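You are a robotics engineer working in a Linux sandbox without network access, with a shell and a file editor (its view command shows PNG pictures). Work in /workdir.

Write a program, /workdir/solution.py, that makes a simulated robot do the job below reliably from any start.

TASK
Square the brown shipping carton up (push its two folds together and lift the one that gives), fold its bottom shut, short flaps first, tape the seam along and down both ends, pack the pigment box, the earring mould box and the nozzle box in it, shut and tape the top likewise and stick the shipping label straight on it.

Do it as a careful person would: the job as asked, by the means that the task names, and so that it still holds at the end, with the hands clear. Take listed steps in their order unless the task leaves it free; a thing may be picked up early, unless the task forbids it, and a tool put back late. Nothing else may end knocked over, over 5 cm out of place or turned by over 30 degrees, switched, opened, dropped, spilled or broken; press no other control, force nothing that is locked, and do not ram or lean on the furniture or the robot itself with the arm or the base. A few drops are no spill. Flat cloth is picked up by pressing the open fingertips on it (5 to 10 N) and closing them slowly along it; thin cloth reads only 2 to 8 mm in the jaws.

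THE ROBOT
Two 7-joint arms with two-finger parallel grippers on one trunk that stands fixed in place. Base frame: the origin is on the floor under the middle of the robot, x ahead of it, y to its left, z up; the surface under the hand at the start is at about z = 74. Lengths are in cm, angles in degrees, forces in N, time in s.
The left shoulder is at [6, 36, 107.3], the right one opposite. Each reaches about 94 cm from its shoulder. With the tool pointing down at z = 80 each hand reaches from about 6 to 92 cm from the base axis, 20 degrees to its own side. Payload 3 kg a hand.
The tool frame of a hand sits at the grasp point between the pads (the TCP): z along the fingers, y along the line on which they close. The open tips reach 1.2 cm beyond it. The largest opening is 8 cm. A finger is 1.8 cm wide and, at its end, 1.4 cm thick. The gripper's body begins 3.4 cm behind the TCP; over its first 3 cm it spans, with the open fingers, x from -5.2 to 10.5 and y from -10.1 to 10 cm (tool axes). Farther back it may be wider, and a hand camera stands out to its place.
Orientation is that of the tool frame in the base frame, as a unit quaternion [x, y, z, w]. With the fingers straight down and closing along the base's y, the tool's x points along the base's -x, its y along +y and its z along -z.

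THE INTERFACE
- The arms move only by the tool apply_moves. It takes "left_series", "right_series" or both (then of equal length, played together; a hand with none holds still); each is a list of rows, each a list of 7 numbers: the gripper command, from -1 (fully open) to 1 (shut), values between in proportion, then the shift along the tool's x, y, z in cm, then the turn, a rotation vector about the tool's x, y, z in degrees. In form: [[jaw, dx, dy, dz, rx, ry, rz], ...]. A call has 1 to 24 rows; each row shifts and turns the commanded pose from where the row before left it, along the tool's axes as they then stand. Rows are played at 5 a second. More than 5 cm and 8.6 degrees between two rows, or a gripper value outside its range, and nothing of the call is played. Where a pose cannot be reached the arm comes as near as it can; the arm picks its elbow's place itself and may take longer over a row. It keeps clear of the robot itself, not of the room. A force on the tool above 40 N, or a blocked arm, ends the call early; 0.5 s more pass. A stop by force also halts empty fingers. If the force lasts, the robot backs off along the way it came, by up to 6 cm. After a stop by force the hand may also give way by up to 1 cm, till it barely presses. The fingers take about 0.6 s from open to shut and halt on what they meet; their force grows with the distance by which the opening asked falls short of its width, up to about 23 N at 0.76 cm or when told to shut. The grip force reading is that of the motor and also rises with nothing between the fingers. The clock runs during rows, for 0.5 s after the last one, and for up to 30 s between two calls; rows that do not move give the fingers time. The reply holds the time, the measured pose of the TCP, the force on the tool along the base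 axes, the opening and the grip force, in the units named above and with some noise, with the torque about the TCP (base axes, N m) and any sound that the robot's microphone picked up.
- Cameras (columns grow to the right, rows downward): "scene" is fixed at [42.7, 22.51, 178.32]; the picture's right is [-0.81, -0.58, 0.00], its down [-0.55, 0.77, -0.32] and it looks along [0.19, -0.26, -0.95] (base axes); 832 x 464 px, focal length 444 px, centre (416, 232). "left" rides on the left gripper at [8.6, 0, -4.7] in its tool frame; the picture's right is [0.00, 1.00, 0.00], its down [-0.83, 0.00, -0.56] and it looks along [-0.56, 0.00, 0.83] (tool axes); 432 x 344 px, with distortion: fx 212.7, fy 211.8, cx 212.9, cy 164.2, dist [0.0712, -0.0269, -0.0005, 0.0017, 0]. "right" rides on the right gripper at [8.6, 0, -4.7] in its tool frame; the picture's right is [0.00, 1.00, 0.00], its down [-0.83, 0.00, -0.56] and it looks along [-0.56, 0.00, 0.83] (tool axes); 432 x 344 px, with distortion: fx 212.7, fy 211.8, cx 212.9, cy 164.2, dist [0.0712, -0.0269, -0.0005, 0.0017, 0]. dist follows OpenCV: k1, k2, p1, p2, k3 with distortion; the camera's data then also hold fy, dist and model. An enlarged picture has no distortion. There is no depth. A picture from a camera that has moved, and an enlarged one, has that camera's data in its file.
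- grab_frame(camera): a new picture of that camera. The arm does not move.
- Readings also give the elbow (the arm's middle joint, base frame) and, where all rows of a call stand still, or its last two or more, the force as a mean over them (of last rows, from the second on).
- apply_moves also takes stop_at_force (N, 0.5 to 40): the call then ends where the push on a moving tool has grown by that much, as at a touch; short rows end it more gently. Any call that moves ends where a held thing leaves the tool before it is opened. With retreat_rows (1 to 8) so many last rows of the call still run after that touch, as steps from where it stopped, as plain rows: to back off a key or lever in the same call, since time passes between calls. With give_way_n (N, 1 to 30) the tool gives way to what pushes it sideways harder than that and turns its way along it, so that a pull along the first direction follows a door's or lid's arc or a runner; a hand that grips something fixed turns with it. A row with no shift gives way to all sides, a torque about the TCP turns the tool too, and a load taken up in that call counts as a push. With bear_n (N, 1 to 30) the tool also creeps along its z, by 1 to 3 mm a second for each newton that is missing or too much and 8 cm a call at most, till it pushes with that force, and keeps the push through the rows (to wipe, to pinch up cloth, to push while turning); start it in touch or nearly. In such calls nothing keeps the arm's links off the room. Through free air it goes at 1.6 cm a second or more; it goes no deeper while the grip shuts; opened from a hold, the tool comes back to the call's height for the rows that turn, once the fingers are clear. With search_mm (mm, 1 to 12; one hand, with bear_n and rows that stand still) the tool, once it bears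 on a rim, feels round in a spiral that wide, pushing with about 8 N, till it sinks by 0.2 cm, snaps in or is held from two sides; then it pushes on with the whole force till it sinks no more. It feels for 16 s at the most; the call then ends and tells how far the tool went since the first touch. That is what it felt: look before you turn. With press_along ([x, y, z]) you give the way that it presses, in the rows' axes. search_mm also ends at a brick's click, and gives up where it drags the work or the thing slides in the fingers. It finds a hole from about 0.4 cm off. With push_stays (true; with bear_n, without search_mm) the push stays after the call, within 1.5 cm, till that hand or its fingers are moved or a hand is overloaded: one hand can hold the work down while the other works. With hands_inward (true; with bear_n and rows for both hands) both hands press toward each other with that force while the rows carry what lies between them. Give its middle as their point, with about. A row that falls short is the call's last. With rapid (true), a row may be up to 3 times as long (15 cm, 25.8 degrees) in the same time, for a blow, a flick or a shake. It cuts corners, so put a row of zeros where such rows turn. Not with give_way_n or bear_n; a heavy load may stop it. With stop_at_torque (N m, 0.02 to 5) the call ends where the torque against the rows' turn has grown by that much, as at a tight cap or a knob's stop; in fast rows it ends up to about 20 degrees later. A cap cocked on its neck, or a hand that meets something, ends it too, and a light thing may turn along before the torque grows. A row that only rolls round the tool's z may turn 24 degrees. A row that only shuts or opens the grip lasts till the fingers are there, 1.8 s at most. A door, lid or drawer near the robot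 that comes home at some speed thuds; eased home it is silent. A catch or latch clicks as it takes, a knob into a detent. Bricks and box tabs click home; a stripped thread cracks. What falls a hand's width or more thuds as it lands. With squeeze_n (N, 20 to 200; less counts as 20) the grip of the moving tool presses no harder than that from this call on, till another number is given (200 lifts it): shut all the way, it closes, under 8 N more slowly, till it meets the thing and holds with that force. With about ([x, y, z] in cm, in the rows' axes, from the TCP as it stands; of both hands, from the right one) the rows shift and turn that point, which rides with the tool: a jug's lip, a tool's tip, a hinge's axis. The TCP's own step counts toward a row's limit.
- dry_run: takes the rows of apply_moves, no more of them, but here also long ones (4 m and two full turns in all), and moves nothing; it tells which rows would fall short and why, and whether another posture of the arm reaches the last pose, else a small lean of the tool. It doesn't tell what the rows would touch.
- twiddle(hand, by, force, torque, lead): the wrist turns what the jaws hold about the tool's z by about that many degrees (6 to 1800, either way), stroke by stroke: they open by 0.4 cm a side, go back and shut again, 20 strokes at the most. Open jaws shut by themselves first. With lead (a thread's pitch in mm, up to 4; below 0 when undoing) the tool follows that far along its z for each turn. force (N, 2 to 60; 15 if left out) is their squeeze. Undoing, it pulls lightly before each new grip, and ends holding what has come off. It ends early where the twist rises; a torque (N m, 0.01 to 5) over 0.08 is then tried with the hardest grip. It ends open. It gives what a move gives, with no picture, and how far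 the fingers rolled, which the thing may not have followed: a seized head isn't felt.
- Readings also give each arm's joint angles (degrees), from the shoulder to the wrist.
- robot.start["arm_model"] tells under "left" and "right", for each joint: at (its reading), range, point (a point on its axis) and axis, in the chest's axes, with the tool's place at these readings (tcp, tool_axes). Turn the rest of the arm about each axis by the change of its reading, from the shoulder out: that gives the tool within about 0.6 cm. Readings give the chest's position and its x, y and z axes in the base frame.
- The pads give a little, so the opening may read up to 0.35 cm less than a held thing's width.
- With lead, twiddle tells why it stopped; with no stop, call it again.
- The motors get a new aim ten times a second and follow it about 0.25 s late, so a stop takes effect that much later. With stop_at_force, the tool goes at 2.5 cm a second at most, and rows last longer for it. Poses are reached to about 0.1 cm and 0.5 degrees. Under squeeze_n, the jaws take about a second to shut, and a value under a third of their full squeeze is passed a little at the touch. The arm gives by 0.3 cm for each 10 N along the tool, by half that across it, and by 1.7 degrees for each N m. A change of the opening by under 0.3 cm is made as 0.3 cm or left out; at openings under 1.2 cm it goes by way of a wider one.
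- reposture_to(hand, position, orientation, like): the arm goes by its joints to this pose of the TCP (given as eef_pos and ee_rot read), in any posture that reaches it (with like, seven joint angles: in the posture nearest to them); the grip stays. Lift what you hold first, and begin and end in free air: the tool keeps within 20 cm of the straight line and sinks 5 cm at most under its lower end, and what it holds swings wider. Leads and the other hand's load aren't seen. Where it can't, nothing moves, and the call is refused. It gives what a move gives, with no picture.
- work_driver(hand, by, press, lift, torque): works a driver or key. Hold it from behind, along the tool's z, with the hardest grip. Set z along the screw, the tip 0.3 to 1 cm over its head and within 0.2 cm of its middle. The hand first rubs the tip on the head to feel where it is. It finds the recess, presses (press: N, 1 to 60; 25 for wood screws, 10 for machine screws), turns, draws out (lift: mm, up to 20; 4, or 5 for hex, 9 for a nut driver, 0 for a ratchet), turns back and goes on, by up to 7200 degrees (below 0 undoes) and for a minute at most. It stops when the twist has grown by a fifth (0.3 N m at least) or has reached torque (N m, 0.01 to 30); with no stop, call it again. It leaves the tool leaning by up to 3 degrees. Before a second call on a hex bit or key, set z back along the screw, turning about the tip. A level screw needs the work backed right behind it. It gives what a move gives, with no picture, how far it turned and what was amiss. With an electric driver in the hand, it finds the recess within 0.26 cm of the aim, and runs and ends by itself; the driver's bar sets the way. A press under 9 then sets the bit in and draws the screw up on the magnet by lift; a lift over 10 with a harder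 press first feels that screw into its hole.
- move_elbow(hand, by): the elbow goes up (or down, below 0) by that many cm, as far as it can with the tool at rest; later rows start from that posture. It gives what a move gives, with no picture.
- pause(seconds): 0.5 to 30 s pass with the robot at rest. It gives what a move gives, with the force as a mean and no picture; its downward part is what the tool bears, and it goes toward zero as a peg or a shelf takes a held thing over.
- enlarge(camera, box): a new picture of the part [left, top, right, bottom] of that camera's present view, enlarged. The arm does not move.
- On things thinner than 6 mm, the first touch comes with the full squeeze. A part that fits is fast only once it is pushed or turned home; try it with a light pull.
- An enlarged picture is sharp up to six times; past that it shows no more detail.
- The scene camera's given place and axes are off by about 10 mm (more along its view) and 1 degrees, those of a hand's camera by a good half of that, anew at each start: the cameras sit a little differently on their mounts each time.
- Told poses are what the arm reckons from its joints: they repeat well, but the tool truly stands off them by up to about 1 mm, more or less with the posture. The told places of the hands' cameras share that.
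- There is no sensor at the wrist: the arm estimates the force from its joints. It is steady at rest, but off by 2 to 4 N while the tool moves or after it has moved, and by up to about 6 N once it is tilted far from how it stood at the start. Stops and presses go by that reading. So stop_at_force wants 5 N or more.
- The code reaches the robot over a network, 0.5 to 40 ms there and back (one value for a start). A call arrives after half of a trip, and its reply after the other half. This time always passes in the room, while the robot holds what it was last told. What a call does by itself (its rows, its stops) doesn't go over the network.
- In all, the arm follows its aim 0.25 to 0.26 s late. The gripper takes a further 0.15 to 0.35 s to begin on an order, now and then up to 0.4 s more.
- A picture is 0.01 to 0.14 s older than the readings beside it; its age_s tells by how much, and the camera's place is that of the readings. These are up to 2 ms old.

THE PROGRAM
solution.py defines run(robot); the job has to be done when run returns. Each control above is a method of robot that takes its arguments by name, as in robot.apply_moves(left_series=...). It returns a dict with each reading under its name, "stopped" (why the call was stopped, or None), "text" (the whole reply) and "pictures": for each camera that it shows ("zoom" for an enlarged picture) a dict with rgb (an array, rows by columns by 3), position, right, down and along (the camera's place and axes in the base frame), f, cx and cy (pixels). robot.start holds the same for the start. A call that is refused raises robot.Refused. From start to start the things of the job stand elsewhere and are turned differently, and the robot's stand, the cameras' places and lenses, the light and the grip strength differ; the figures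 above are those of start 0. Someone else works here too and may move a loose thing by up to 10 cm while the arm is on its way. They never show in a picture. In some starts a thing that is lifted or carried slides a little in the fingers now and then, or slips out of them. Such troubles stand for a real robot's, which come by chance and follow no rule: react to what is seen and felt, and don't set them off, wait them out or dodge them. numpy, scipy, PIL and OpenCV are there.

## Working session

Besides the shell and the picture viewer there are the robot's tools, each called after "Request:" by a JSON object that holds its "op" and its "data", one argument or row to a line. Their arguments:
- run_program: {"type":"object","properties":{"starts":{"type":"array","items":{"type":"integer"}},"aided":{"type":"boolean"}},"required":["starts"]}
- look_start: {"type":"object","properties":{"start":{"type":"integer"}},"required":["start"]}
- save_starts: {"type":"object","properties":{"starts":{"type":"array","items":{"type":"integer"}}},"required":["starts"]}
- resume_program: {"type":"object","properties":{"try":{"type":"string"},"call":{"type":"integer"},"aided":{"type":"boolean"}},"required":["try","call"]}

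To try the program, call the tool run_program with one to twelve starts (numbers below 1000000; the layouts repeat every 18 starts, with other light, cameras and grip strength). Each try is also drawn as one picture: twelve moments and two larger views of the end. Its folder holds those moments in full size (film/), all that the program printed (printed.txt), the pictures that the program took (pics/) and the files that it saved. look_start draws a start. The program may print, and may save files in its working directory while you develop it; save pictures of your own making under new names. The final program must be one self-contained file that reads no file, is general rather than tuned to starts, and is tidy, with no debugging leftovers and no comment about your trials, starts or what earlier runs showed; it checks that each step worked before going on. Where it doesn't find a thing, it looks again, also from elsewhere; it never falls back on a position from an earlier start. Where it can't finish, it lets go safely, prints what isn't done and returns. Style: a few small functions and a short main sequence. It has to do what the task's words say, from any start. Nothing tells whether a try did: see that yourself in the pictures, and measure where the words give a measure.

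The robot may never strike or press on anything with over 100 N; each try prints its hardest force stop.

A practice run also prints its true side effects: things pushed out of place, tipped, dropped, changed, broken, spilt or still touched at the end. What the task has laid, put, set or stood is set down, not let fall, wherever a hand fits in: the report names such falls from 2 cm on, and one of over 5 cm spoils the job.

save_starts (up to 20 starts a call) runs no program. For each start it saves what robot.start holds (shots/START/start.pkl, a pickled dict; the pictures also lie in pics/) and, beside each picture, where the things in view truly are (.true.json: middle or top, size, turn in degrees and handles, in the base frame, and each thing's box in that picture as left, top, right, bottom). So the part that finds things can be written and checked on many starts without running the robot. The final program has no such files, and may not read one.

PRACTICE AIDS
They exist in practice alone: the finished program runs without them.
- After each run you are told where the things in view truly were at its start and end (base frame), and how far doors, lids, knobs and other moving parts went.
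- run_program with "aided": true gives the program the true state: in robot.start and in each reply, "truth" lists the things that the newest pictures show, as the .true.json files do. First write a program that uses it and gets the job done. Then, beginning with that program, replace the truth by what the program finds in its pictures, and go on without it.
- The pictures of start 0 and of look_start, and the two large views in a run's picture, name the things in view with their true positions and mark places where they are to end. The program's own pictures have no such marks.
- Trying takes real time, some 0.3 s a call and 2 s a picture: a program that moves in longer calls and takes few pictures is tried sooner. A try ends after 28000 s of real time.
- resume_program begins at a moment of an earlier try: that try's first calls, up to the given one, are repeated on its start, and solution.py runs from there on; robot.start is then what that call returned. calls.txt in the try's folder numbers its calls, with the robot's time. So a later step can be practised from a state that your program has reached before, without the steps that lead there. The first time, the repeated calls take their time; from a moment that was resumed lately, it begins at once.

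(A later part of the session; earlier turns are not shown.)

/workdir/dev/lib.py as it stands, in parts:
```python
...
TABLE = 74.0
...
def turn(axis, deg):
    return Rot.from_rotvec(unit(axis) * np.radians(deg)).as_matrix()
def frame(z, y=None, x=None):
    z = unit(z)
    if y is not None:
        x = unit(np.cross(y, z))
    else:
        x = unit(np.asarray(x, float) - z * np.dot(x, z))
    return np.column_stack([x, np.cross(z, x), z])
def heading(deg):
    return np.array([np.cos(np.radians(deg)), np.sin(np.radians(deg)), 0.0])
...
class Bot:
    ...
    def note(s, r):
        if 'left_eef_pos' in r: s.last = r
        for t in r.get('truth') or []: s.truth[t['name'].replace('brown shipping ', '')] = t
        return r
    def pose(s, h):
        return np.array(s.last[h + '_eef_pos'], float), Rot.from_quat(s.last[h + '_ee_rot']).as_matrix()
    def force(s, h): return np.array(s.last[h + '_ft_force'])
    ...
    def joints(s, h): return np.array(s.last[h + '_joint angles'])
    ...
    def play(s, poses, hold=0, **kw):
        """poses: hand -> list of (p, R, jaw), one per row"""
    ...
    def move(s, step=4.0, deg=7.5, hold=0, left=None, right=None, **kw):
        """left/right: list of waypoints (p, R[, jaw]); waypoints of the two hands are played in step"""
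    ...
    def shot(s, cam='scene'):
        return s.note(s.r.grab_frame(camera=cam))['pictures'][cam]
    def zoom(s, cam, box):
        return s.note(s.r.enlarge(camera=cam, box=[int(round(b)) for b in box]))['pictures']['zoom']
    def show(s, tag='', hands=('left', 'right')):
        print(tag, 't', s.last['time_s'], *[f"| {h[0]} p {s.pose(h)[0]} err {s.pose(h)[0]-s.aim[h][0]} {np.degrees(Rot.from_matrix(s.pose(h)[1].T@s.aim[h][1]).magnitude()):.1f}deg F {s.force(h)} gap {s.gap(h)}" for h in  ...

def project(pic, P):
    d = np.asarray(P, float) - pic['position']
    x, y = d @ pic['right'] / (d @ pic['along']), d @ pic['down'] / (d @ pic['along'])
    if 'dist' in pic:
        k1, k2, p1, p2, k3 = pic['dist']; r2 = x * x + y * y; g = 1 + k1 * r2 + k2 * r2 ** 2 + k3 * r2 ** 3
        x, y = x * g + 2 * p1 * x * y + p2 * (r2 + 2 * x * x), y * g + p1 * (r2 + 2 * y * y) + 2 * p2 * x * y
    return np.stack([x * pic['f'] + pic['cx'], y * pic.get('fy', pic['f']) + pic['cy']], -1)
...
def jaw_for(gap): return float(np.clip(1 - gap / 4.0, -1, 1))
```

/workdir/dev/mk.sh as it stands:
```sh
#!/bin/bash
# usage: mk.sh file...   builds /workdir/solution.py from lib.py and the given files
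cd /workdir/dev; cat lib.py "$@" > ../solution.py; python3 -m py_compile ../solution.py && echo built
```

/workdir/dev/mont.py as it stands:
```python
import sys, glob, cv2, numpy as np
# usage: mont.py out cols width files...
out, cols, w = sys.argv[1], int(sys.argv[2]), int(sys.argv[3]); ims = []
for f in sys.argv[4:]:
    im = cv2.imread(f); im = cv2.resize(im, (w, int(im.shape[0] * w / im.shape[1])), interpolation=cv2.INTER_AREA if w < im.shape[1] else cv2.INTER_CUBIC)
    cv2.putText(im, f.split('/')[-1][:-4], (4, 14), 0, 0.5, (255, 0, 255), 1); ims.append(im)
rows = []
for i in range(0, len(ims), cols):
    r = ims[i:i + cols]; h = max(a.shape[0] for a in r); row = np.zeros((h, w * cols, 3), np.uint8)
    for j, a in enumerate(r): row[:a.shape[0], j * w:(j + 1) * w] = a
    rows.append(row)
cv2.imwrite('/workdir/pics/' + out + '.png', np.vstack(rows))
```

Request:
{"op": "run_program", "data": {
  "starts": [0],
  "aided": true
}}

```text
start 0: the program ran to its end; ended at 19 s after 12 calls; force stops 0; side effects: none; picture: runs/005_start0/film.png
truly, at the start (base frame, cm): brown shipping carton middle [59.3, -1.7, 74.2], turned -77.0 degrees; pigment box middle [82.2, -18.5, 75.7], turned 136.0 degrees; brown shipping carton inside top [55.0, -2.7, 81.3], turned -77.0 degrees; earring mould box middle [79.6, -34.5, 75.5], turned -104.0 degrees; nozzle box middle [77.2, 0.9, 75.4], turned -175.0 degrees; shipping label middle [67.2, 40.7, 81.5], turned -118.0 degrees; brown shipping carton back bottom flap middle [54.0, -17.3, 75.1], turned to 0.0 degrees (shut 90.0, open 0.0); brown shipping carton back wall middle [62.4, -15.4, 75.1], turned to 178.0 degrees (shut 90.0, open 0.0); brown shipping carton back top flap middle [70.8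, -13.5, 75.1], turned to 0.0 degrees (shut 90.0, open 0.0); red tape gun middle [63.8, 21.2, 76.9], turned 4.0 degrees; brown shipping carton front bottom flap middle [50.9, -3.6, 74.2], turned to 0.0 degrees (shut 90.0, open 0.0); brown shipping carton left bottom flap middle [50.6, -0.6, 74.8], turned to 0.0 degrees (shut 90.0, open 0.0); brown shipping carton left wall middle [58.7, 1.2, 74.8], turned to 2.0 degrees (shut 90.0, open 0.0); brown shipping carton left top flap middle [66.7, 3.0, 74.8], turned to 0.0 degrees (shut 90.0, open 0.0); brown shipping carton front top flap middle [67.8, 0.2, 74.2], turned to 0.0 degrees (shut 90.0, open 0.0); label feeder middle [70.3, 39.0, 77.7], turned -118.0 degrees
truly, at the end (base frame, cm): brown shipping carton middle [59.3, -1.7, 74.2], turned -77.0 degrees; pigment box middle [82.2, -18.5, 75.7], turned 136.0 degrees; brown shipping carton inside top [55.0, -2.7, 81.3], turned -77.0 degrees; earring mould box middle [79.6, -34.5, 75.5], turned -104.0 degrees; nozzle box middle [77.2, 0.9, 75.4], turned -175.0 degrees; shipping label middle [67.2, 40.7, 81.5], turned -118.0 degrees; red tape gun middle [63.8, 21.2, 76.9], turned 4.0 degrees; brown shipping carton left wall middle [58.7, 1.2, 74.8], turned to 2.0 degrees (shut 90.0, open 0.0); brown shipping carton left bottom flap middle [50.6, -0.6, 74.8], turned to 0.0 degrees (shut 90.0, open 0.0); brown shipping carton left top flap middle [66.7, 3.0, 74.8], turned to 0.0 degrees (shut 90.0, open 0.0); brown shipping carton front bottom flap middle [50.9, -3.6, 74.2], turned to 0.0 degrees (shut 90.0, open 0.0); brown shipping carton front top flap middle [67.8, 0.2, 74.2], turned to 0.0 degrees (shut 90.0, open 0.0); brown shipping carton back bottom flap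 middle [54.0, -17.3, 75.1], turned to 0.0 degrees (shut 90.0, open 0.0); label feeder middle [70.3, 39.0, 77.7], turned -118.0 degrees; brown shipping carton back wall middle [62.4, -15.4, 75.1], turned to 178.0 degrees (shut 90.0, open 0.0); brown shipping carton back top flap middle [70.8, -13.5, 75.1], turned to 0.0 degrees (shut 90.0, open 0.0)
truly, parts that move: brown shipping carton back bottom flap turns from 90 (shut) to 0 (open) degrees: 0 at the start, 0 to 0 on the way, 0 at the end; brown shipping carton back wall turns from 90 (shut) to 0 (open) degrees: 178 at the start, 178 to 178 on the way, 178 at the end; brown shipping carton back top flap turns from 90 (shut) to 0 (open) degrees: 0 at the start, 0 to 0 on the way, 0 at the end; brown shipping carton front bottom flap turns from 90 (shut) to 0 (open) degrees: 0 at the start, 0 to 0 on the way, 0 at the end; brown shipping carton left bottom flap turns from 90 (shut) to 0 (open) degrees: 0 at the start, 0 to 0 on the way, 0 at the end; brown shipping carton left wall turns from 90 (shut) to 0 (open) degrees: 2 at the start, 2 to 2 on the way, 2 at the end; brown shipping carton left top flap turns from 90 (shut) to 0 (open) degrees: 0 at the start, 0 to 0 on the way, 0 at the end; brown shipping carton front top flap turns from 90 (shut) to 0 (open) degrees: 0 at the start, 0 to 0 on the way, 0 at the end
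 t 19.3 | l p [ 51.77  13.79 100.06] err [-0.23 -0.21  0.06] 126.9deg F [ 3.1  0.7 -1.3] gap 0.0 | r p [ 52.01 -13.3  112.49] err [ 0.03 -0.01 -0.02] 0.2deg F [-0.9  1.7  3.7] gap 7.99
time_s: 19.3
left_eef_pos: [51.77, 13.79, 100.06]
left_ee_rot: [-0.077, 0.709, -0.701, 0.007]
left_ft_force: [3.1, 0.7, -1.3]
left_wrist_torque: [-0.15, -0.07, -0.24]
left_finger_gap: 0.0
left_gripper_force: 18.3
left_joint angles: [118.5, -88.4, -103.6, 113.8, -164.9, -32.6, -197.5]
left_elbow: [28.2, 59.99, 106.2]
right_eef_pos: [52.01, -13.3, 112.49]
right_ee_rot: [0.625, -0.625, -0.33, -0.332]
right_ft_force: [-0.9, 1.7, 3.7]
right_wrist_torque: [-0.34, -0.05, -0.03]
right_finger_gap: 7.99
right_gripper_force: 0.0
right_joint angles: [80.2, -29.3, -61.2, 136.6, 39.5, 45.0, -97.6]
right_elbow: [11.1, -49.1, 136.81]
left joints allow a turn about the tool's z of: [10.0, -320.0]
chest position: [-0.02, 0.01, 107.29]
chest axes: [[1.0, 0.0, 0.0], [0.0, 1.0, -0.0001], [0.0, 0.0001, 1.0]]
dict_keys(['stopped', 'text', 'time_s', 'left_eef_pos', 'left_ee_rot', 'left_ft_force', 'left_wrist_torque', 'left_finger_gap', 'left_gripper_force', 'left_joint angles', 'left_elbow', 'right_eef_pos', 'right_ee_rot', 'right_ft_force', 'right_wrist_torque', 'right_finger_gap', 'right_gripper_force', 'right_joint angles', 'right_elbow', "left joints allow a turn about the tool's z of", 'chest position', 'chest axes', 'truth', 'pictures'])
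```

```bash
cd /workdir/dev; python3 mont.py m 3 560 $(ls ../runs/005_start0/pics/*.png | tail -6)
```

```text
(no output)
```

View /workdir/pics/m.png

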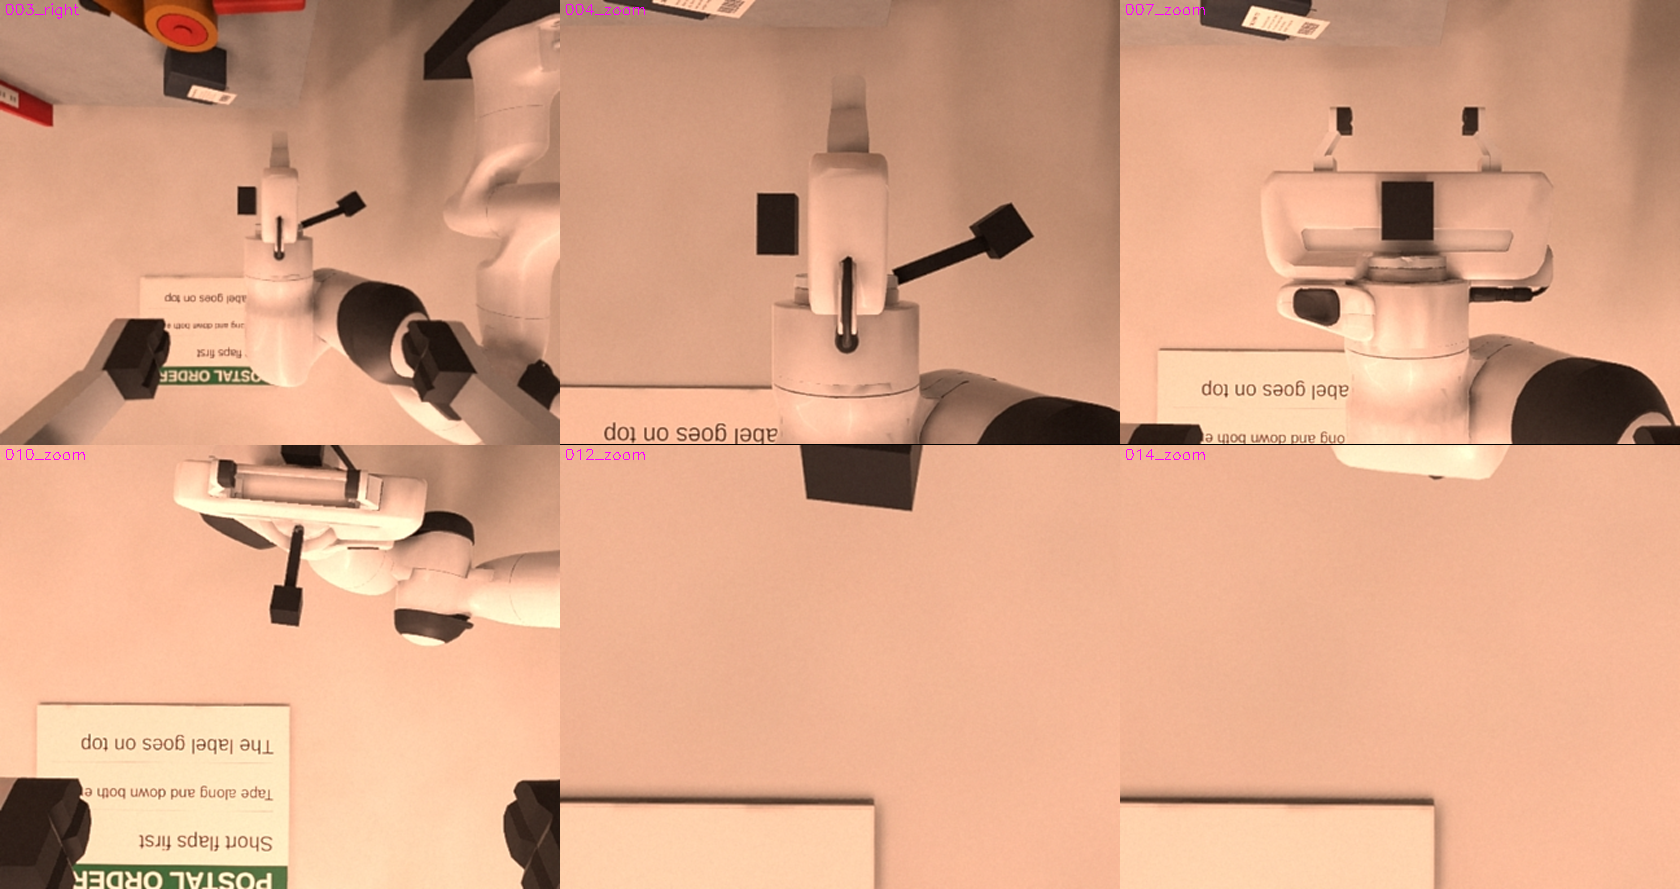

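```bash
cd /workdir/dev; cat >> lib.py <<'EOF'
def angles(b, tag='', shot=False):
    if shot: b.shot()
    T = {t['name'].replace('brown shipping carton', 'c'): t for t in b.last_truth}
    s = ' '.join(f"{''.join(w[0] for w in n.split()[1:]).upper()}={t['now']:.0f}" for n, t in sorted(T.items()) if 'now' in t)
    c = T.get('c'); i = T.get('c inside')
    print(tag, s, '| c', c and (c['centre'], c['yaw'], c['tilt']), '| in', i and (i['top'], i['yaw']))
EOF
sed -i "s/        for t in r.get('truth') or \[\]: s.truth/        if r.get('truth'): s.last_truth = r['truth']\n        for t in r.get('truth') or []: s.truth/" lib.py
cat > e3.py <<'EOF'
def run(robot):
    b = Bot(robot)
    c = np.array(b.truth['carton']['centre']); c[2] = TABLE; u = heading(b.truth['carton']['yaw']); v = np.cross(Z, u)
    RL = frame(-Z, x=-u); RR = frame(-Z, x=u); j = jaw_for(5.5)
    pl = c - 11.6*u + 1.35*Z; pr = c + 26.2*u + 1.35*Z
    b.move(left=[(pl+15*Z, RL, j), (pl+2*Z, RL)], right=[(pr+15*Z, RR, j), (pr+2*Z, RR)])
    b.move(left=(pl, RL), right=(pr, RR), step=1, hold=2); b.show('down'); print(b.joints('left'), b.joints('right'))
    b.move(right=(pr - 3*u, RR), step=0.3, stop_at_force=6); b.show('touch'); angles(b, shot=True)
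    print((b.pose('right')[0]-c)@u, (b.pose('left')[0]-c)@u)
    arc = lambda f: 14*(np.cos(np.radians(f))*u + np.sin(np.radians(f))*Z)
    for f0, f1 in [(2,8),(8,16),(16,28),(28,40),(40,52)]:
        p0 = b.pose('right')[0]; b.aim['right'] = (p0, b.pose('right')[1])
        r = b.play({'right': [(p0 + arc(f) - arc(f0), RR, j) for f in np.linspace(f0, f1, 7)[1:]]}, hold=2, bear_n=6, press_along=[-1,0,0])
        b.show(f'f {f1}'); angles(b); print('   u,z', (b.pose('right')[0]-c)@u, b.pose('right')[0][2]-TABLE)
    print(r['text'])
    b.shot('right'); b.shot('left'); angles(b, shot=True)
EOF
./mk.sh e3.py
```

```text
built
```

Request:
{"op": "run_program", "data": {
  "starts": [0],
  "aided": true
}}

```text
start 0: the program ran to its end; ended at 18 s after 12 calls; force stops 0; side effects: po carton right is still touched; po carton left is still touched; picture: runs/006_start0/film.png
truly, at the start (base frame, cm): brown shipping carton middle [59.3, -1.7, 74.2], turned -77.0 degrees; pigment box middle [82.2, -18.5, 75.7], turned 136.0 degrees; brown shipping carton inside top [55.0, -2.7, 81.3], turned -77.0 degrees; earring mould box middle [79.6, -34.5, 75.5], turned -104.0 degrees; nozzle box middle [77.2, 0.9, 75.4], turned -175.0 degrees; shipping label middle [67.2, 40.7, 81.5], turned -118.0 degrees; brown shipping carton back bottom flap middle [54.0, -17.3, 75.1], turned to 0.0 degrees (shut 90.0, open 0.0); brown shipping carton back wall middle [62.4, -15.4, 75.1], turned to 178.0 degrees (shut 90.0, open 0.0); brown shipping carton back top flap middle [70.8, -13.5, 75.1], turned to 0.0 degrees (shut 90.0, open 0.0); red tape gun middle [63.8, 21.2, 76.9], turned 4.0 degrees; brown shipping carton front bottom flap middle [50.9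, -3.6, 74.2], turned to 0.0 degrees (shut 90.0, open 0.0); brown shipping carton left bottom flap middle [50.6, -0.6, 74.8], turned to 0.0 degrees (shut 90.0, open 0.0); brown shipping carton left wall middle [58.7, 1.2, 74.8], turned to 2.0 degrees (shut 90.0, open 0.0); brown shipping carton left top flap middle [66.7, 3.0, 74.8], turned to 0.0 degrees (shut 90.0, open 0.0); brown shipping carton front top flap middle [67.8, 0.2, 74.2], turned to 0.0 degrees (shut 90.0, open 0.0); label feeder middle [70.3, 39.0, 77.7], turned -118.0 degrees
truly, at the end (base frame, cm): brown shipping carton middle [58.9, -0.3, 77.3], turned -77.0 degrees; pigment box middle [82.2, -18.5, 75.7], turned 136.0 degrees; brown shipping carton inside top [54.0, 0.9, 84.1], turned -77.0 degrees; earring mould box middle [79.6, -34.5, 75.5], turned -104.0 degrees; nozzle box middle [77.2, 0.9, 75.4], turned -175.0 degrees; shipping label middle [67.2, 40.7, 81.5], turned -118.0 degrees; brown shipping carton left wall middle [58.2, 2.7, 77.0], turned to 2.0 degrees (shut 90.0, open 0.0); brown shipping carton right wall middle [62.6, -15.9, 82.9], turned to 2.0 degrees (shut 90.0, open 0.0); brown shipping carton left top flap middle [66.2, 4.6, 77.0], turned to 0.0 degrees (shut 90.0, open 0.0); brown shipping carton back wall middle [61.9, -12.9, 82.5], turned to 178.0 degrees (shut 90.0, open 0.0); brown shipping carton left bottom flap middle [50.2, 0.8, 77.0], turned to 0.0 degrees (shut 90.0, open 0.0); brown shipping carton right top flap middle [70.6, -14.0, 82.9], turned to -0.0 degrees (shut 90.0, open 0.0); brown shipping carton right bottom flap middle [54.5, -17.8, 82.9], turned to -0.0 degrees (shut 90.0, open 0.0); brown shipping carton front top flap middle [67.3, 1.7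, 77.3], turned to 0.0 degrees (shut 90.0, open 0.0); brown shipping carton front bottom flap middle [50.5, -2.2, 77.3], turned to -0.0 degrees (shut 90.0, open 0.0); brown shipping carton back top flap middle [70.3, -11.0, 82.5], turned to 0.0 degrees (shut 90.0, open 0.0)
truly, parts that move: brown shipping carton back bottom flap turns from 90 (shut) to 0 (open) degrees: 0 at the start, 0 to 0 on the way, 0 at the end; brown shipping carton back wall turns from 90 (shut) to 0 (open) degrees: 178 at the start, 178 to 178 on the way, 178 at the end; brown shipping carton back top flap turns from 90 (shut) to 0 (open) degrees: 0 at the start, 0 to 0 on the way, 0 at the end; brown shipping carton front bottom flap turns from 90 (shut) to 0 (open) degrees: 0 at the start, 0 to 0 on the way, -0 at the end; brown shipping carton left bottom flap turns from 90 (shut) to 0 (open) degrees: 0 at the start, 0 to 0 on the way, 0 at the end; brown shipping carton left wall turns from 90 (shut) to 0 (open) degrees: 2 at the start, 2 to 2 on the way, 2 at the end; brown shipping carton left top flap turns from 90 (shut) to 0 (open) degrees: 0 at the start, 0 to 0 on the way, 0 at the end; brown shipping carton front top flap turns from 90 (shut) to 0 (open) degrees: 0 at the start, 0 to 0 on the way, 0 at the end
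BF=0 LTF=0 LW=2 | c ([59.0, -0.8, 74.6], -77.0, 2) | in ([54.6, -1.5, 81.7], -77.0)
   u,z 23.901065970674683 2.8100000000000023
f 16 t 11.9 | l p [56.7   9.91 75.24] err [ 0.01  0.31 -0.11] 0.3deg F [-1.7  7.7  0. ] gap 5.51 | r p [ 64.73 -24.8   78.8 ] err [ 0.15 -0.21  0.08] 0.3deg F [ 1.  -5.3 -1. ] gap 5.51
 BBF=0 BTF=0 BW=178 FBF=0 FTF=0 LBF=0 LTF=0 LW=2 | c ([59.0, -0.8, 75.2], -77.0, 6) | in ([54.5, -1.1, 82.3], -77.0)
   u,z 23.729432721626125 4.799999999999997
f 28 t 14.1 | l p [56.7   9.94 75.26] err [ 0.01  0.34 -0.09] 0.3deg F [-2.   9.1 -0.4] gap 5.51 | r p [ 64.57 -24.41  81.55] err [ 0.09 -0.68  0.04] 0.3deg F [ 1.5 -5.  -0.8] gap 5.51
 BBF=0 BTF=0 BW=178 FBF=0 FTF=0 LBF=0 LTF=0 LW=2 | c ([59.0, -0.6, 76.0], -77.0, 10) | in ([54.3, -0.4, 83.0], -77.0)
   u,z 23.31343622766486 7.549999999999997
f 40 t 16.2 | l p [56.69  9.98 75.26] err [-0.    0.38 -0.09] 0.3deg F [-2.7  9.9  0.4] gap 5.51 | r p [ 64.44 -23.87  84.03] err [ 0.24 -1.05  0.05] 0.1deg F [ 1.1 -5.2  0. ] gap 5.51
 BBF=0 BTF=0 BW=178 FBF=-0 FTF=0 LBF=0 LTF=0 LW=2 | c ([58.9, -0.5, 76.7], -77.0, 15) | in ([54.2, 0.3, 83.6], -77.0)
   u,z 22.75803275561613 10.030000000000001
f 52 t 18.3 | l p [56.69 10.04 75.25] err [-0.    0.44 -0.1 ] 0.3deg F [-1.6 10.5  0.9] gap 5.51 | r p [ 64.34 -23.18  86.13] err [ 0.37 -1.36  0.07] 0.1deg F [ 0.9 -7.1  2.4] gap 5.51
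 BBF=0 BTF=0 BW=178 FBF=-0 FTF=0 LBF=0 LTF=0 LW=2 | c ([58.9, -0.3, 77.3], -77.0, 18) | in ([54.0, 0.9, 84.1], -77.0)
   u,z 22.063222305479933 12.129999999999995
time_s: 18.3
left_eef_pos: [56.69, 10.04, 75.25]
left_ee_rot: [0.621, 0.784, 0.0, -0.002]
left_ft_force: [-1.6, 10.5, 0.9]
left_mean force: [-1.64, 10.65, 0.79]
left_wrist_torque: [-0.14, 0.01, 0.06]
left_finger_gap: 5.51
left_gripper_force: 0.1
left_joint angles: [19.0, 36.6, 7.2, 120.0, -10.7, 24.1, -42.2]
left_elbow: [29.7, 26.79, 127.81]
right_eef_pos: [64.34, -23.18, 86.13]
right_ee_rot: [0.783, -0.622, 0.0, 0.0]
right_ft_force: [0.9, -7.1, 2.4]
right_mean force: [1.03, -7.42, 2.6]
right_wrist_torque: [-0.21, 0.11, 0.07]
right_finger_gap: 5.51
right_gripper_force: 0.0
right_joint angles: [0.2, 26.1, 12.3, 117.0, -8.8, 37.9, -84.8]
right_elbow: [27.08, -34.2, 132.09]
right joints allow a turn about the tool's z of: [240.0, -150.0]
chest position: [-0.03, 0.0, 107.29]
chest axes: [[1.0, 0.0, 0.0001], [0.0, 1.0, 0.0], [-0.0001, 0.0, 1.0]]
 BTF=0 BW=178 FBF=-0 FTF=0 LBF=0 LTF=0 LW=2 RBF=-0 RTF=-0 RW=2 | c ([58.9, -0.3, 77.3], -77.0, 18) | in ([54.0, 0.9, 84.1], -77.0)
```

```bash
cd /workdir/dev; cat > e3.py <<'EOF'
def run(robot):
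    b = Bot(robot)
    c = np.array(b.truth['carton']['centre']); c[2] = TABLE; u = heading(b.truth['carton']['yaw']); v = np.cross(Z, u)
    RL = frame(-Z, x=-u); RR = frame(-Z, x=u); j = jaw_for(5.5)
    pl = c - 11.6*u + 1.35*Z; pr = c + 26.2*u + 1.35*Z
    b.move(left=[(pl+15*Z, RL, j), (pl+2*Z, RL)], right=[(pr+15*Z, RR, j), (pr+2*Z, RR)])
    b.move(left=(pl, RL), right=(pr, RR), step=1, hold=2)
    b.move(right=(pr - 3*u, RR), step=0.3, stop_at_force=6); angles(b, shot=True)
    def log(tag):
        T = b.truth
        print(tag, 'uR %.2f z %.2f uL %.2f' % ((b.pose('right')[0]-c)@u, b.pose('right')[0][2]-TABLE, (b.pose('left')[0]-c)@u), 'FR %.1f %.1f FL %.1f %.1f' % (b.force('right')@u, b.force('right')[2], b.force('left')@u, b.force('left')[2]), 'LW', T['carton left wall']['now'], 'tilt', T['carton']['tilt'])
    b.aim['right'] = b.pose('right')
    b.move(right=(b.pose('right')[0] + 3*Z, RR), step=.5, bear_n=6, press_along=[-1,0,0]); log('up')
    for F in (9, 12, 15, 18, 21, 24, 27, 30):
        b.aim['right'] = b.pose('right')
        b.play({'right': [(*b.aim['right'], j)]*8}, bear_n=F, press_along=[-1,0,0]); log(F)
        if b.truth['carton left wall']['now'] > 8: break
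    f = b.truth['carton left wall']['now']
    arc = lambda f: 14*(np.cos(np.radians(f))*u + np.sin(np.radians(f))*Z)
    while f < 60:
        p0 = b.pose('right')[0]; b.aim['right'] = b.pose('right')
        r = b.play({'right': [(p0 + arc(g) - arc(f), RR, j) for g in np.linspace(f, f+10, 7)[1:]]}, hold=2, bear_n=8, press_along=[-1,0,0])
        f += 10; log('arc %d' % f)
    angles(b, shot=True)
EOF
./mk.sh e3.py
```

```text
built
```

Request:
{"op": "run_program", "data": {
  "starts": [0],
  "aided": true
}}

```text
start 0: the program ran to its end; ended at 39 s after 20 calls; force stops 0; side effects: po carton right is still touched; po carton left is still touched; picture: runs/007_start0/film.png
truly, at the start (base frame, cm): brown shipping carton middle [59.3, -1.7, 74.2], turned -77.0 degrees; pigment box middle [82.2, -18.5, 75.7], turned 136.0 degrees; brown shipping carton inside top [55.0, -2.7, 81.3], turned -77.0 degrees; earring mould box middle [79.6, -34.5, 75.5], turned -104.0 degrees; nozzle box middle [77.2, 0.9, 75.4], turned -175.0 degrees; shipping label middle [67.2, 40.7, 81.5], turned -118.0 degrees; brown shipping carton back bottom flap middle [54.0, -17.3, 75.1], turned to 0.0 degrees (shut 90.0, open 0.0); brown shipping carton back wall middle [62.4, -15.4, 75.1], turned to 178.0 degrees (shut 90.0, open 0.0); brown shipping carton back top flap middle [70.8, -13.5, 75.1], turned to 0.0 degrees (shut 90.0, open 0.0); red tape gun middle [63.8, 21.2, 76.9], turned 4.0 degrees; brown shipping carton front bottom flap middle [50.9, -3.6, 74.2], turned to 0.0 degrees (shut 90.0, open 0.0); brown shipping carton left bottom flap middle [50.6, -0.6, 74.8], turned to 0.0 degrees (shut 90.0, open 0.0); brown shipping carton left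 wall middle [58.7, 1.2, 74.8], turned to 2.0 degrees (shut 90.0, open 0.0); brown shipping carton left top flap middle [66.7, 3.0, 74.8], turned to 0.0 degrees (shut 90.0, open 0.0); brown shipping carton front top flap middle [67.8, 0.2, 74.2], turned to 0.0 degrees (shut 90.0, open 0.0); label feeder middle [70.3, 39.0, 77.7], turned -118.0 degrees
truly, at the end (base frame, cm): brown shipping carton middle [58.7, 0.3, 78.8], turned -77.0 degrees; pigment box middle [82.2, -18.5, 75.7], turned 136.0 degrees; brown shipping carton inside top [53.6, 2.6, 85.1], turned -77.0 degrees; earring mould box middle [79.6, -34.5, 75.5], turned -104.0 degrees; nozzle box middle [77.2, 0.9, 75.4], turned -175.0 degrees; shipping label middle [67.2, 40.7, 81.5], turned -118.0 degrees; brown shipping carton left wall middle [58.1, 3.2, 77.9], turned to 2.0 degrees (shut 90.0, open 0.0); brown shipping carton right wall middle [62.2, -14.2, 86.9], turned to 2.0 degrees (shut 90.0, open 0.0); brown shipping carton left top flap middle [66.1, 5.1, 77.9], turned to 0.0 degrees (shut 90.0, open 0.0); brown shipping carton back wall middle [61.5, -11.3, 86.0], turned to 178.0 degrees (shut 90.0, open 0.0); brown shipping carton left bottom flap middle [50.0, 1.3, 77.9], turned to 0.0 degrees (shut 90.0, open 0.0); brown shipping carton right top flap middle [70.2, -12.4, 86.9], turned to -0.0 degrees (shut 90.0, open 0.0); brown shipping carton right bottom flap middle [54.1, -16.1, 86.9], turned to -0.0 degrees (shut 90.0, open 0.0); brown shipping carton front top flap middle [67.2, 2.3, 78.8], turned to -0.0 degrees (shut 90.0, open 0.0); brown shipping carton front bottom flap middle [50.3, -1.6, 78.8], turned to -0.0 degrees (shut 90.0, open 0.0); brown shipping carton back top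 flap middle [69.9, -9.4, 86.0], turned to 0.0 degrees (shut 90.0, open 0.0)
truly, parts that move: brown shipping carton back bottom flap turns from 90 (shut) to 0 (open) degrees: 0 at the start, 0 to 0 on the way, 0 at the end; brown shipping carton back wall turns from 90 (shut) to 0 (open) degrees: 178 at the start, 178 to 178 on the way, 178 at the end; brown shipping carton back top flap turns from 90 (shut) to 0 (open) degrees: 0 at the start, 0 to 0 on the way, 0 at the end; brown shipping carton front bottom flap turns from 90 (shut) to 0 (open) degrees: 0 at the start, 0 to 0 on the way, -0 at the end; brown shipping carton left bottom flap turns from 90 (shut) to 0 (open) degrees: 0 at the start, 0 to 0 on the way, 0 at the end; brown shipping carton left wall turns from 90 (shut) to 0 (open) degrees: 2 at the start, 2 to 2 on the way, 2 at the end; brown shipping carton left top flap turns from 90 (shut) to 0 (open) degrees: 0 at the start, 0 to 0 on the way, 0 at the end; brown shipping carton front top flap turns from 90 (shut) to 0 (open) degrees: 0 at the start, 0 to 0 on the way, -0 at the end
  stopped: stopped in row 9 (right hand): the force on the tool changed by as much as was asked; the commanded pose now lies on the row's line, as far along as the tool got
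 BBF=0 BTF=0 BW=178 FBF=0 FTF=0 LBF=0 LTF=0 LW=2 | c ([59.1, -1.0, 74.2], -77.0, 0) | in ([54.7, -2.0, 81.4], -77.0)
up uR 23.90 z 4.48 uL -11.80 FR 2.8 -0.3 FL -5.8 -0.7 LW 2.0 tilt 5
9 uR 23.64 z 4.50 uL -11.99 FR 8.9 1.4 FL -10.0 -0.1 LW 2.0 tilt 5
12 uR 23.56 z 4.49 uL -12.06 FR 11.5 1.8 FL -12.3 0.6 LW 2.0 tilt 5
15 uR 23.37 z 4.49 uL -12.22 FR 15.4 2.2 FL -15.8 1.2 LW 2.0 tilt 6
18 uR 23.27 z 4.51 uL -12.33 FR 17.7 1.9 FL -17.7 1.7 LW 2.0 tilt 6
21 uR 23.10 z 4.56 uL -12.44 FR 21.1 3.2 FL -20.9 2.7 LW 2.0 tilt 6
24 uR 22.98 z 4.61 uL -12.54 FR 23.1 2.9 FL -23.6 3.3 LW 2.0 tilt 6
27 uR 22.88 z 4.61 uL -12.63 FR 26.4 3.0 FL -24.7 3.6 LW 2.0 tilt 6
30 uR 22.78 z 4.58 uL -12.74 FR 29.3 3.7 FL -28.3 3.9 LW 2.0 tilt 6
arc 12 uR 23.14 z 6.92 uL -12.09 FR 7.8 -0.8 FL -12.3 -0.4 LW 2.0 tilt 10
arc 22 uR 22.73 z 9.20 uL -12.03 FR 8.3 -1.2 FL -10.6 -1.0 LW 2.0 tilt 14
arc 32 uR 22.13 z 11.45 uL -11.98 FR 7.6 -0.4 FL -9.5 -1.5 LW 2.0 tilt 18
arc 42 uR 21.40 z 13.45 uL -12.00 FR 7.7 1.9 FL -10.0 -1.3 LW 2.0 tilt 22
arc 52 uR 20.64 z 15.16 uL -12.03 FR 8.0 1.8 FL -10.7 -2.0 LW 2.0 tilt 25
arc 62 uR 19.90 z 16.56 uL -12.07 FR 8.7 4.0 FL -11.7 -1.7 LW 2.0 tilt 28
 BBF=0 BTF=0 BW=178 FBF=-0 FTF=-0 LBF=0 LTF=0 LW=2 | c ([58.7, 0.3, 78.8], -77.0, 28) | in ([53.6, 2.6, 85.1], -77.0)
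```

```bash
cd /workdir/dev; cat > e3.py <<'EOF'
def run(robot):
    b = Bot(robot)
    c = np.array(b.truth['carton']['centre']); c[2] = TABLE; u = heading(b.truth['carton']['yaw']); v = np.cross(Z, u)
    def zoom_at(h, P, half):
        pic = b.shot(h); x, y = project(pic, P); b.zoom(h, [x-half, y-half*.8, x+half, y+half*.8])
    RL = frame(-Z, x=-u); RR = frame(-Z, x=u); j = jaw_for(5.5)
    pl = c - 11.6*u + 1.35*Z; pr = c + 26.2*u + 1.35*Z
    b.move(left=[(pl+15*Z, RL, -1)], right=[(pr+15*Z, RR, -1)])
    b.move(right=(pr+1.5*Z + 2*u, turn(v, 20)@RR)); zoom_at('right', c+24*u+5*v+.8*Z, 36)
    b.move(left=(pl+1.5*Z, turn(v, -5)@RL)); zoom_at('left', c-10*u+5*v+.5*Z, 36)
    b.move(left=[(pl+2*Z, RL, j)], right=[(pr+2*Z, RR, j)])
    b.move(left=(pl, RL), right=(pr, RR), step=1, hold=2)
    b.move(right=(pr - 3*u, RR), step=0.3, stop_at_force=6); zoom_at('right', b.pose('right')[0]+3*v, 50); zoom_at('left', b.pose('left')[0]+3*v, 50); angles(b, shot=True)
    def log(tag):
        T = b.truth
        print(tag, 'uR %.2f z %.2f uL %.2f' % ((b.pose('right')[0]-c)@u, b.pose('right')[0][2]-TABLE, (b.pose('left')[0]-c)@u), 'FR %.1f %.1f FL %.1f %.1f' % (b.force('right')@u, b.force('right')[2], b.force('left')@u, b.force('left')[2]), 'LW', T['carton left wall']['now'], 'tilt', T['carton']['tilt'], T['carton']['centre'])
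    p = b.pose('right')[0]
    for k in range(1, 14):
        r = b.move(right=(p - 0.2*k*u, RR), hold=2); log(k)
        if r['stopped']: break
    angles(b, shot=True)
EOF
./mk.sh e3.py
```

```text
built
```

Request:
{"op": "run_program", "data": {
  "starts": [0],
  "aided": true
}}

```text
start 0: the program ran to its end; ended at 26 s after 29 calls; force stops 0; side effects: po carton is still touched; po carton right is still touched; po carton back is still touched; po carton left is still touched; picture: runs/008_start0/film.png
truly, at the start (base frame, cm): brown shipping carton middle [59.3, -1.7, 74.2], turned -77.0 degrees; pigment box middle [82.2, -18.5, 75.7], turned 136.0 degrees; brown shipping carton inside top [55.0, -2.7, 81.3], turned -77.0 degrees; earring mould box middle [79.6, -34.5, 75.5], turned -104.0 degrees; nozzle box middle [77.2, 0.9, 75.4], turned -175.0 degrees; shipping label middle [67.2, 40.7, 81.5], turned -118.0 degrees; brown shipping carton back bottom flap middle [54.0, -17.3, 75.1], turned to 0.0 degrees (shut 90.0, open 0.0); brown shipping carton back wall middle [62.4, -15.4, 75.1], turned to 178.0 degrees (shut 90.0, open 0.0); brown shipping carton back top flap middle [70.8, -13.5, 75.1], turned to 0.0 degrees (shut 90.0, open 0.0); red tape gun middle [63.8, 21.2, 76.9], turned 4.0 degrees; brown shipping carton front bottom flap middle [50.9, -3.6, 74.2], turned to 0.0 degrees (shut 90.0, open 0.0); brown shipping carton left bottom flap middle [50.6, -0.6, 74.8], turned to 0.0 degrees (shut 90.0, open 0.0); brown shipping carton left wall middle [58.7, 1.2, 74.8], turned to 2.0 degrees (shut 90.0, open 0.0); brown shipping carton left top flap middle [66.7, 3.0, 74.8], turned to 0.0 degrees (shut 90.0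, open 0.0); brown shipping carton front top flap middle [67.8, 0.2, 74.2], turned to 0.0 degrees (shut 90.0, open 0.0); label feeder middle [70.3, 39.0, 77.7], turned -118.0 degrees
truly, at the end (base frame, cm): brown shipping carton middle [58.9, 0.3, 74.2], turned -77.0 degrees; pigment box middle [82.2, -18.5, 75.7], turned 136.0 degrees; brown shipping carton inside top [54.5, -0.7, 81.4], turned -77.0 degrees; earring mould box middle [79.6, -34.5, 75.5], turned -104.0 degrees; nozzle box middle [77.2, 0.9, 75.4], turned -175.0 degrees; shipping label middle [67.2, 40.7, 81.5], turned -118.0 degrees; brown shipping carton left wall middle [58.2, 3.2, 74.8], turned to 2.0 degrees (shut 90.0, open 0.0); brown shipping carton right wall middle [62.7, -16.3, 74.4], turned to 2.0 degrees (shut 90.0, open 0.0); brown shipping carton back wall middle [62.0, -13.4, 75.1], turned to 178.0 degrees (shut 90.0, open 0.0); brown shipping carton left top flap middle [66.3, 5.0, 74.8], turned to 0.0 degrees (shut 90.0, open 0.0); brown shipping carton right bottom flap middle [54.7, -18.1, 74.4], turned to -0.0 degrees (shut 90.0, open 0.0); brown shipping carton right top flap middle [70.7, -14.5, 74.4], turned to -0.0 degrees (shut 90.0, open 0.0); brown shipping carton left bottom flap middle [50.2, 1.4, 74.8], turned to 0.0 degrees (shut 90.0, open 0.0); brown shipping carton front top flap middle [67.3, 2.2, 74.2], turned to 0.0 degrees (shut 90.0, open 0.0); brown shipping carton back bottom flap middle [53.6, -15.3, 75.1], turned to 0.0 degrees (shut 90.0, open 0.0); brown shipping carton back top flap middle [70.4, -11.4, 75.1], turned to 0.0 degrees (shut 90.0, open 0.0)
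truly, parts that move: brown shipping carton back bottom flap turns from 90 (shut) to 0 (open) degrees: 0 at the start, 0 to 0 on the way, 0 at the end; brown shipping carton back wall turns from 90 (shut) to 0 (open) degrees: 178 at the start, 178 to 178 on the way, 178 at the end; brown shipping carton back top flap turns from 90 (shut) to 0 (open) degrees: 0 at the start, 0 to 0 on the way, 0 at the end; brown shipping carton front bottom flap turns from 90 (shut) to 0 (open) degrees: 0 at the start, 0 to 0 on the way, 0 at the end; brown shipping carton left bottom flap turns from 90 (shut) to 0 (open) degrees: 0 at the start, 0 to 0 on the way, 0 at the end; brown shipping carton left wall turns from 90 (shut) to 0 (open) degrees: 2 at the start, 2 to 2 on the way, 2 at the end; brown shipping carton left top flap turns from 90 (shut) to 0 (open) degrees: 0 at the start, 0 to 0 on the way, 0 at the end; brown shipping carton front top flap turns from 90 (shut) to 0 (open) degrees: 0 at the start, 0 to 0 on the way, 0 at the end
  stopped: stopped in row 10 (right hand): the force on the tool changed by as much as was asked; the commanded pose now lies on the row's line, as far along as the tool got
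 BBF=0 BTF=0 BW=178 FTF=0 LBF=0 LTF=0 LW=2 RBF=-0 RTF=-0 RW=2 | c ([59.1, -0.8, 74.2], -77.0, 0) | in ([54.8, -1.8, 81.3], -77.0)
1 uR 23.92 z 1.41 uL -11.90 FR 3.7 0.2 FL -2.7 -0.2 LW 2.0 tilt 0 [59.1, -0.8, 74.2]
2 uR 23.86 z 1.42 uL -11.95 FR 5.3 -0.1 FL -4.6 0.9 LW 2.0 tilt 0 [59.1, -0.7, 74.2]
3 uR 23.76 z 1.41 uL -12.04 FR 7.8 -0.5 FL -7.8 0.6 LW 2.0 tilt 0 [59.1, -0.6, 74.2]
4 uR 23.64 z 1.44 uL -12.15 FR 10.7 0.1 FL -10.2 1.4 LW 2.0 tilt 0 [59.1, -0.5, 74.2]
5 uR 23.59 z 1.44 uL -12.19 FR 11.6 -0.5 FL -11.2 1.4 LW 2.0 tilt 0 [59.1, -0.4, 74.2]
6 uR 23.48 z 1.44 uL -12.29 FR 13.8 -0.1 FL -13.5 2.0 LW 2.0 tilt 0 [59.0, -0.3, 74.2]
7 uR 23.40 z 1.46 uL -12.34 FR 15.5 2.0 FL -14.5 2.9 LW 2.0 tilt 0 [59.1, -0.3, 74.2]
8 uR 23.32 z 1.43 uL -12.46 FR 17.8 2.0 FL -17.0 3.7 LW 2.0 tilt 0 [59.1, -0.2, 74.2]
9 uR 23.17 z 1.44 uL -12.58 FR 19.3 1.6 FL -18.9 1.9 LW 2.0 tilt 0 [59.0, 0.0, 74.2]
10 uR 23.10 z 1.45 uL -12.66 FR 21.0 0.6 FL -21.1 3.5 LW 2.0 tilt 0 [59.0, 0.0, 74.2]
11 uR 23.05 z 1.43 uL -12.71 FR 22.4 1.0 FL -22.8 4.0 LW 2.0 tilt 0 [59.0, 0.1, 74.2]
12 uR 22.95 z 1.44 uL -12.82 FR 25.4 0.9 FL -25.3 4.5 LW 2.0 tilt 0 [58.9, 0.2, 74.2]
13 uR 22.84 z 1.45 uL -12.90 FR 28.0 2.9 FL -27.5 4.5 LW 2.0 tilt 0 [58.9, 0.3, 74.2]
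 BBF=0 BTF=0 BW=178 FTF=0 LBF=0 LTF=0 LW=2 RBF=-0 RTF=-0 RW=2 | c ([58.9, 0.3, 74.2], -77.0, 0) | in ([54.5, -0.7, 81.4], -77.0)
```

```bash
cd /workdir/dev; python3 mont.py m 4 420 $(ls ../runs/008_start0/pics/*.png | grep -v -e scene -e /000)
```

```text
(no output)
```

View /workdir/pics/m.png

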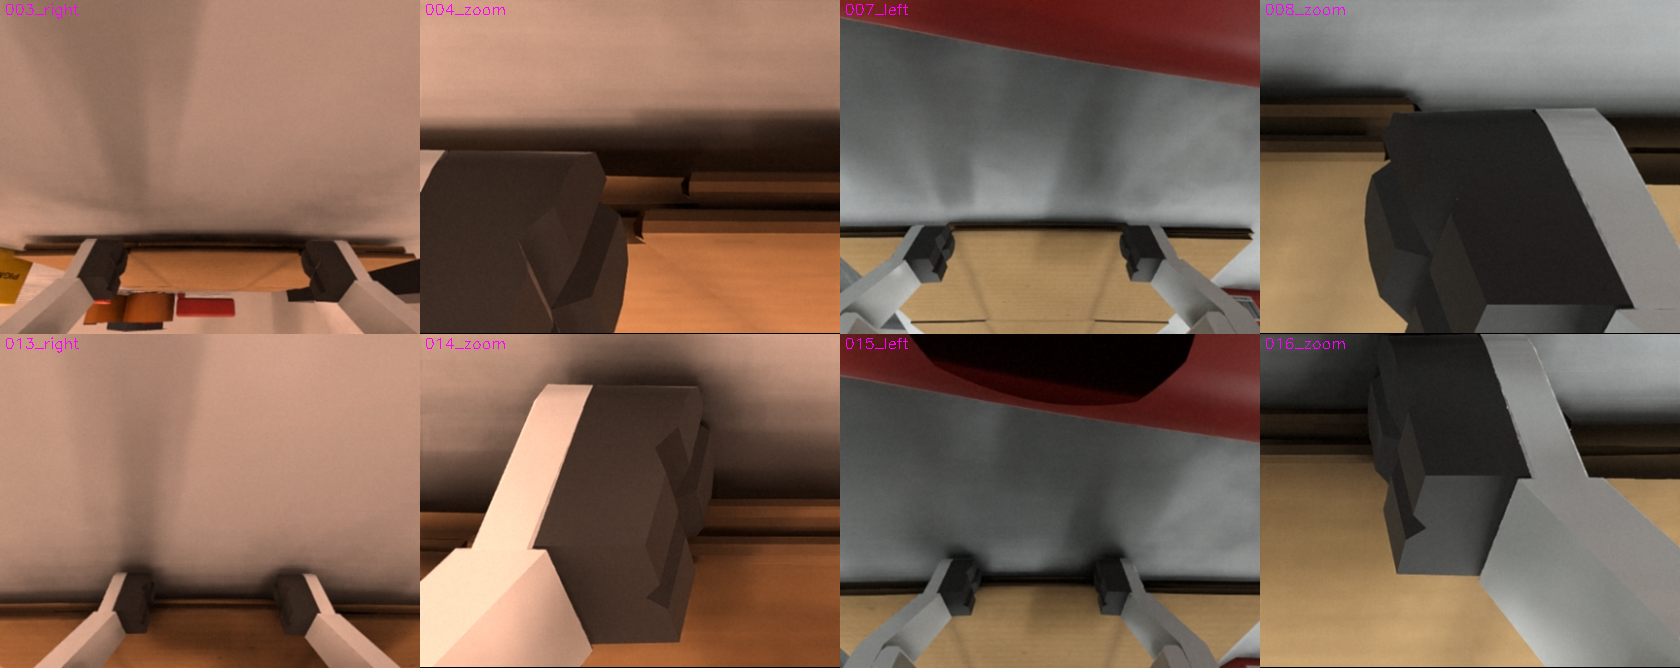

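```bash
cd /workdir/dev; cat > e3.py <<'EOF'
def run(robot):
    b = Bot(robot)
    c = np.array(b.truth['carton']['centre']); c[2] = TABLE; u = heading(b.truth['carton']['yaw']); v = np.cross(Z, u)
    j = jaw_for(5.5); EDGE = np.array([-0.9, 0, 1.2])
    def log(tag):
        T = b.truth; eR = b.pose('right')[0] + b.pose('right')[1]@EDGE - c; eL = b.pose('left')[0] + b.pose('left')[1]@EDGE - c
        print(tag, 'R %.2f %.2f L %.2f %.2f' % (eR@u, eR[2], eL@u, eL[2]), 'FR %.1f %.1f FL %.1f %.1f' % (b.force('right')@u, b.force('right')[2], b.force('left')@u, b.force('left')[2]), 'LW', T['carton left wall']['now'], 'tilt', T['carton']['tilt'])
    def L(du, z, tilt=8): R = turn(v, -tilt)@frame(-Z, x=-u); return c + (du-10)*u + z*Z - R@EDGE, R, j
    def Rr(du, z, tilt=15): R = turn(v, tilt)@frame(-Z, x=u); return c + (24+du)*u + z*Z - R@EDGE, R, j
    b.move(left=[L(-1, 15), L(-1, 2)], right=[Rr(1, 15), Rr(1, 2)])
    b.shot()
    for zl, zr in [(0.33, 0.85), (0.3, 0.65), (0.45, 1.0)]:
        b.move(left=L(-.5, zl), right=Rr(.5, zr), step=1, hold=2); log('at')
        for k in (0, .2, .4, .6, .8):
            r = b.move(left=L(k, zl), right=Rr(-k, zr), step=.2, hold=2); log(k)
            if b.truth['carton left wall']['now'] > 5: break
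        else: continue
        break
    f = b.truth['carton left wall']['now']
    arc = lambda f: 14*(np.cos(np.radians(f))*u + np.sin(np.radians(f))*Z)
    while 5 < f < 50:
        p0 = b.pose('right')[0]; b.aim['right'] = b.pose('right')
        r = b.play({'right': [(p0 + arc(g) - arc(f), b.aim['right'][1], j) for g in np.linspace(f, f+10, 7)[1:]]}, hold=2, bear_n=8, press_along=[-1,0,0])
        f += 10; log('arc %d' % f)
    angles(b, shot=True)
EOF
./mk.sh e3.py
```

```text
built
```

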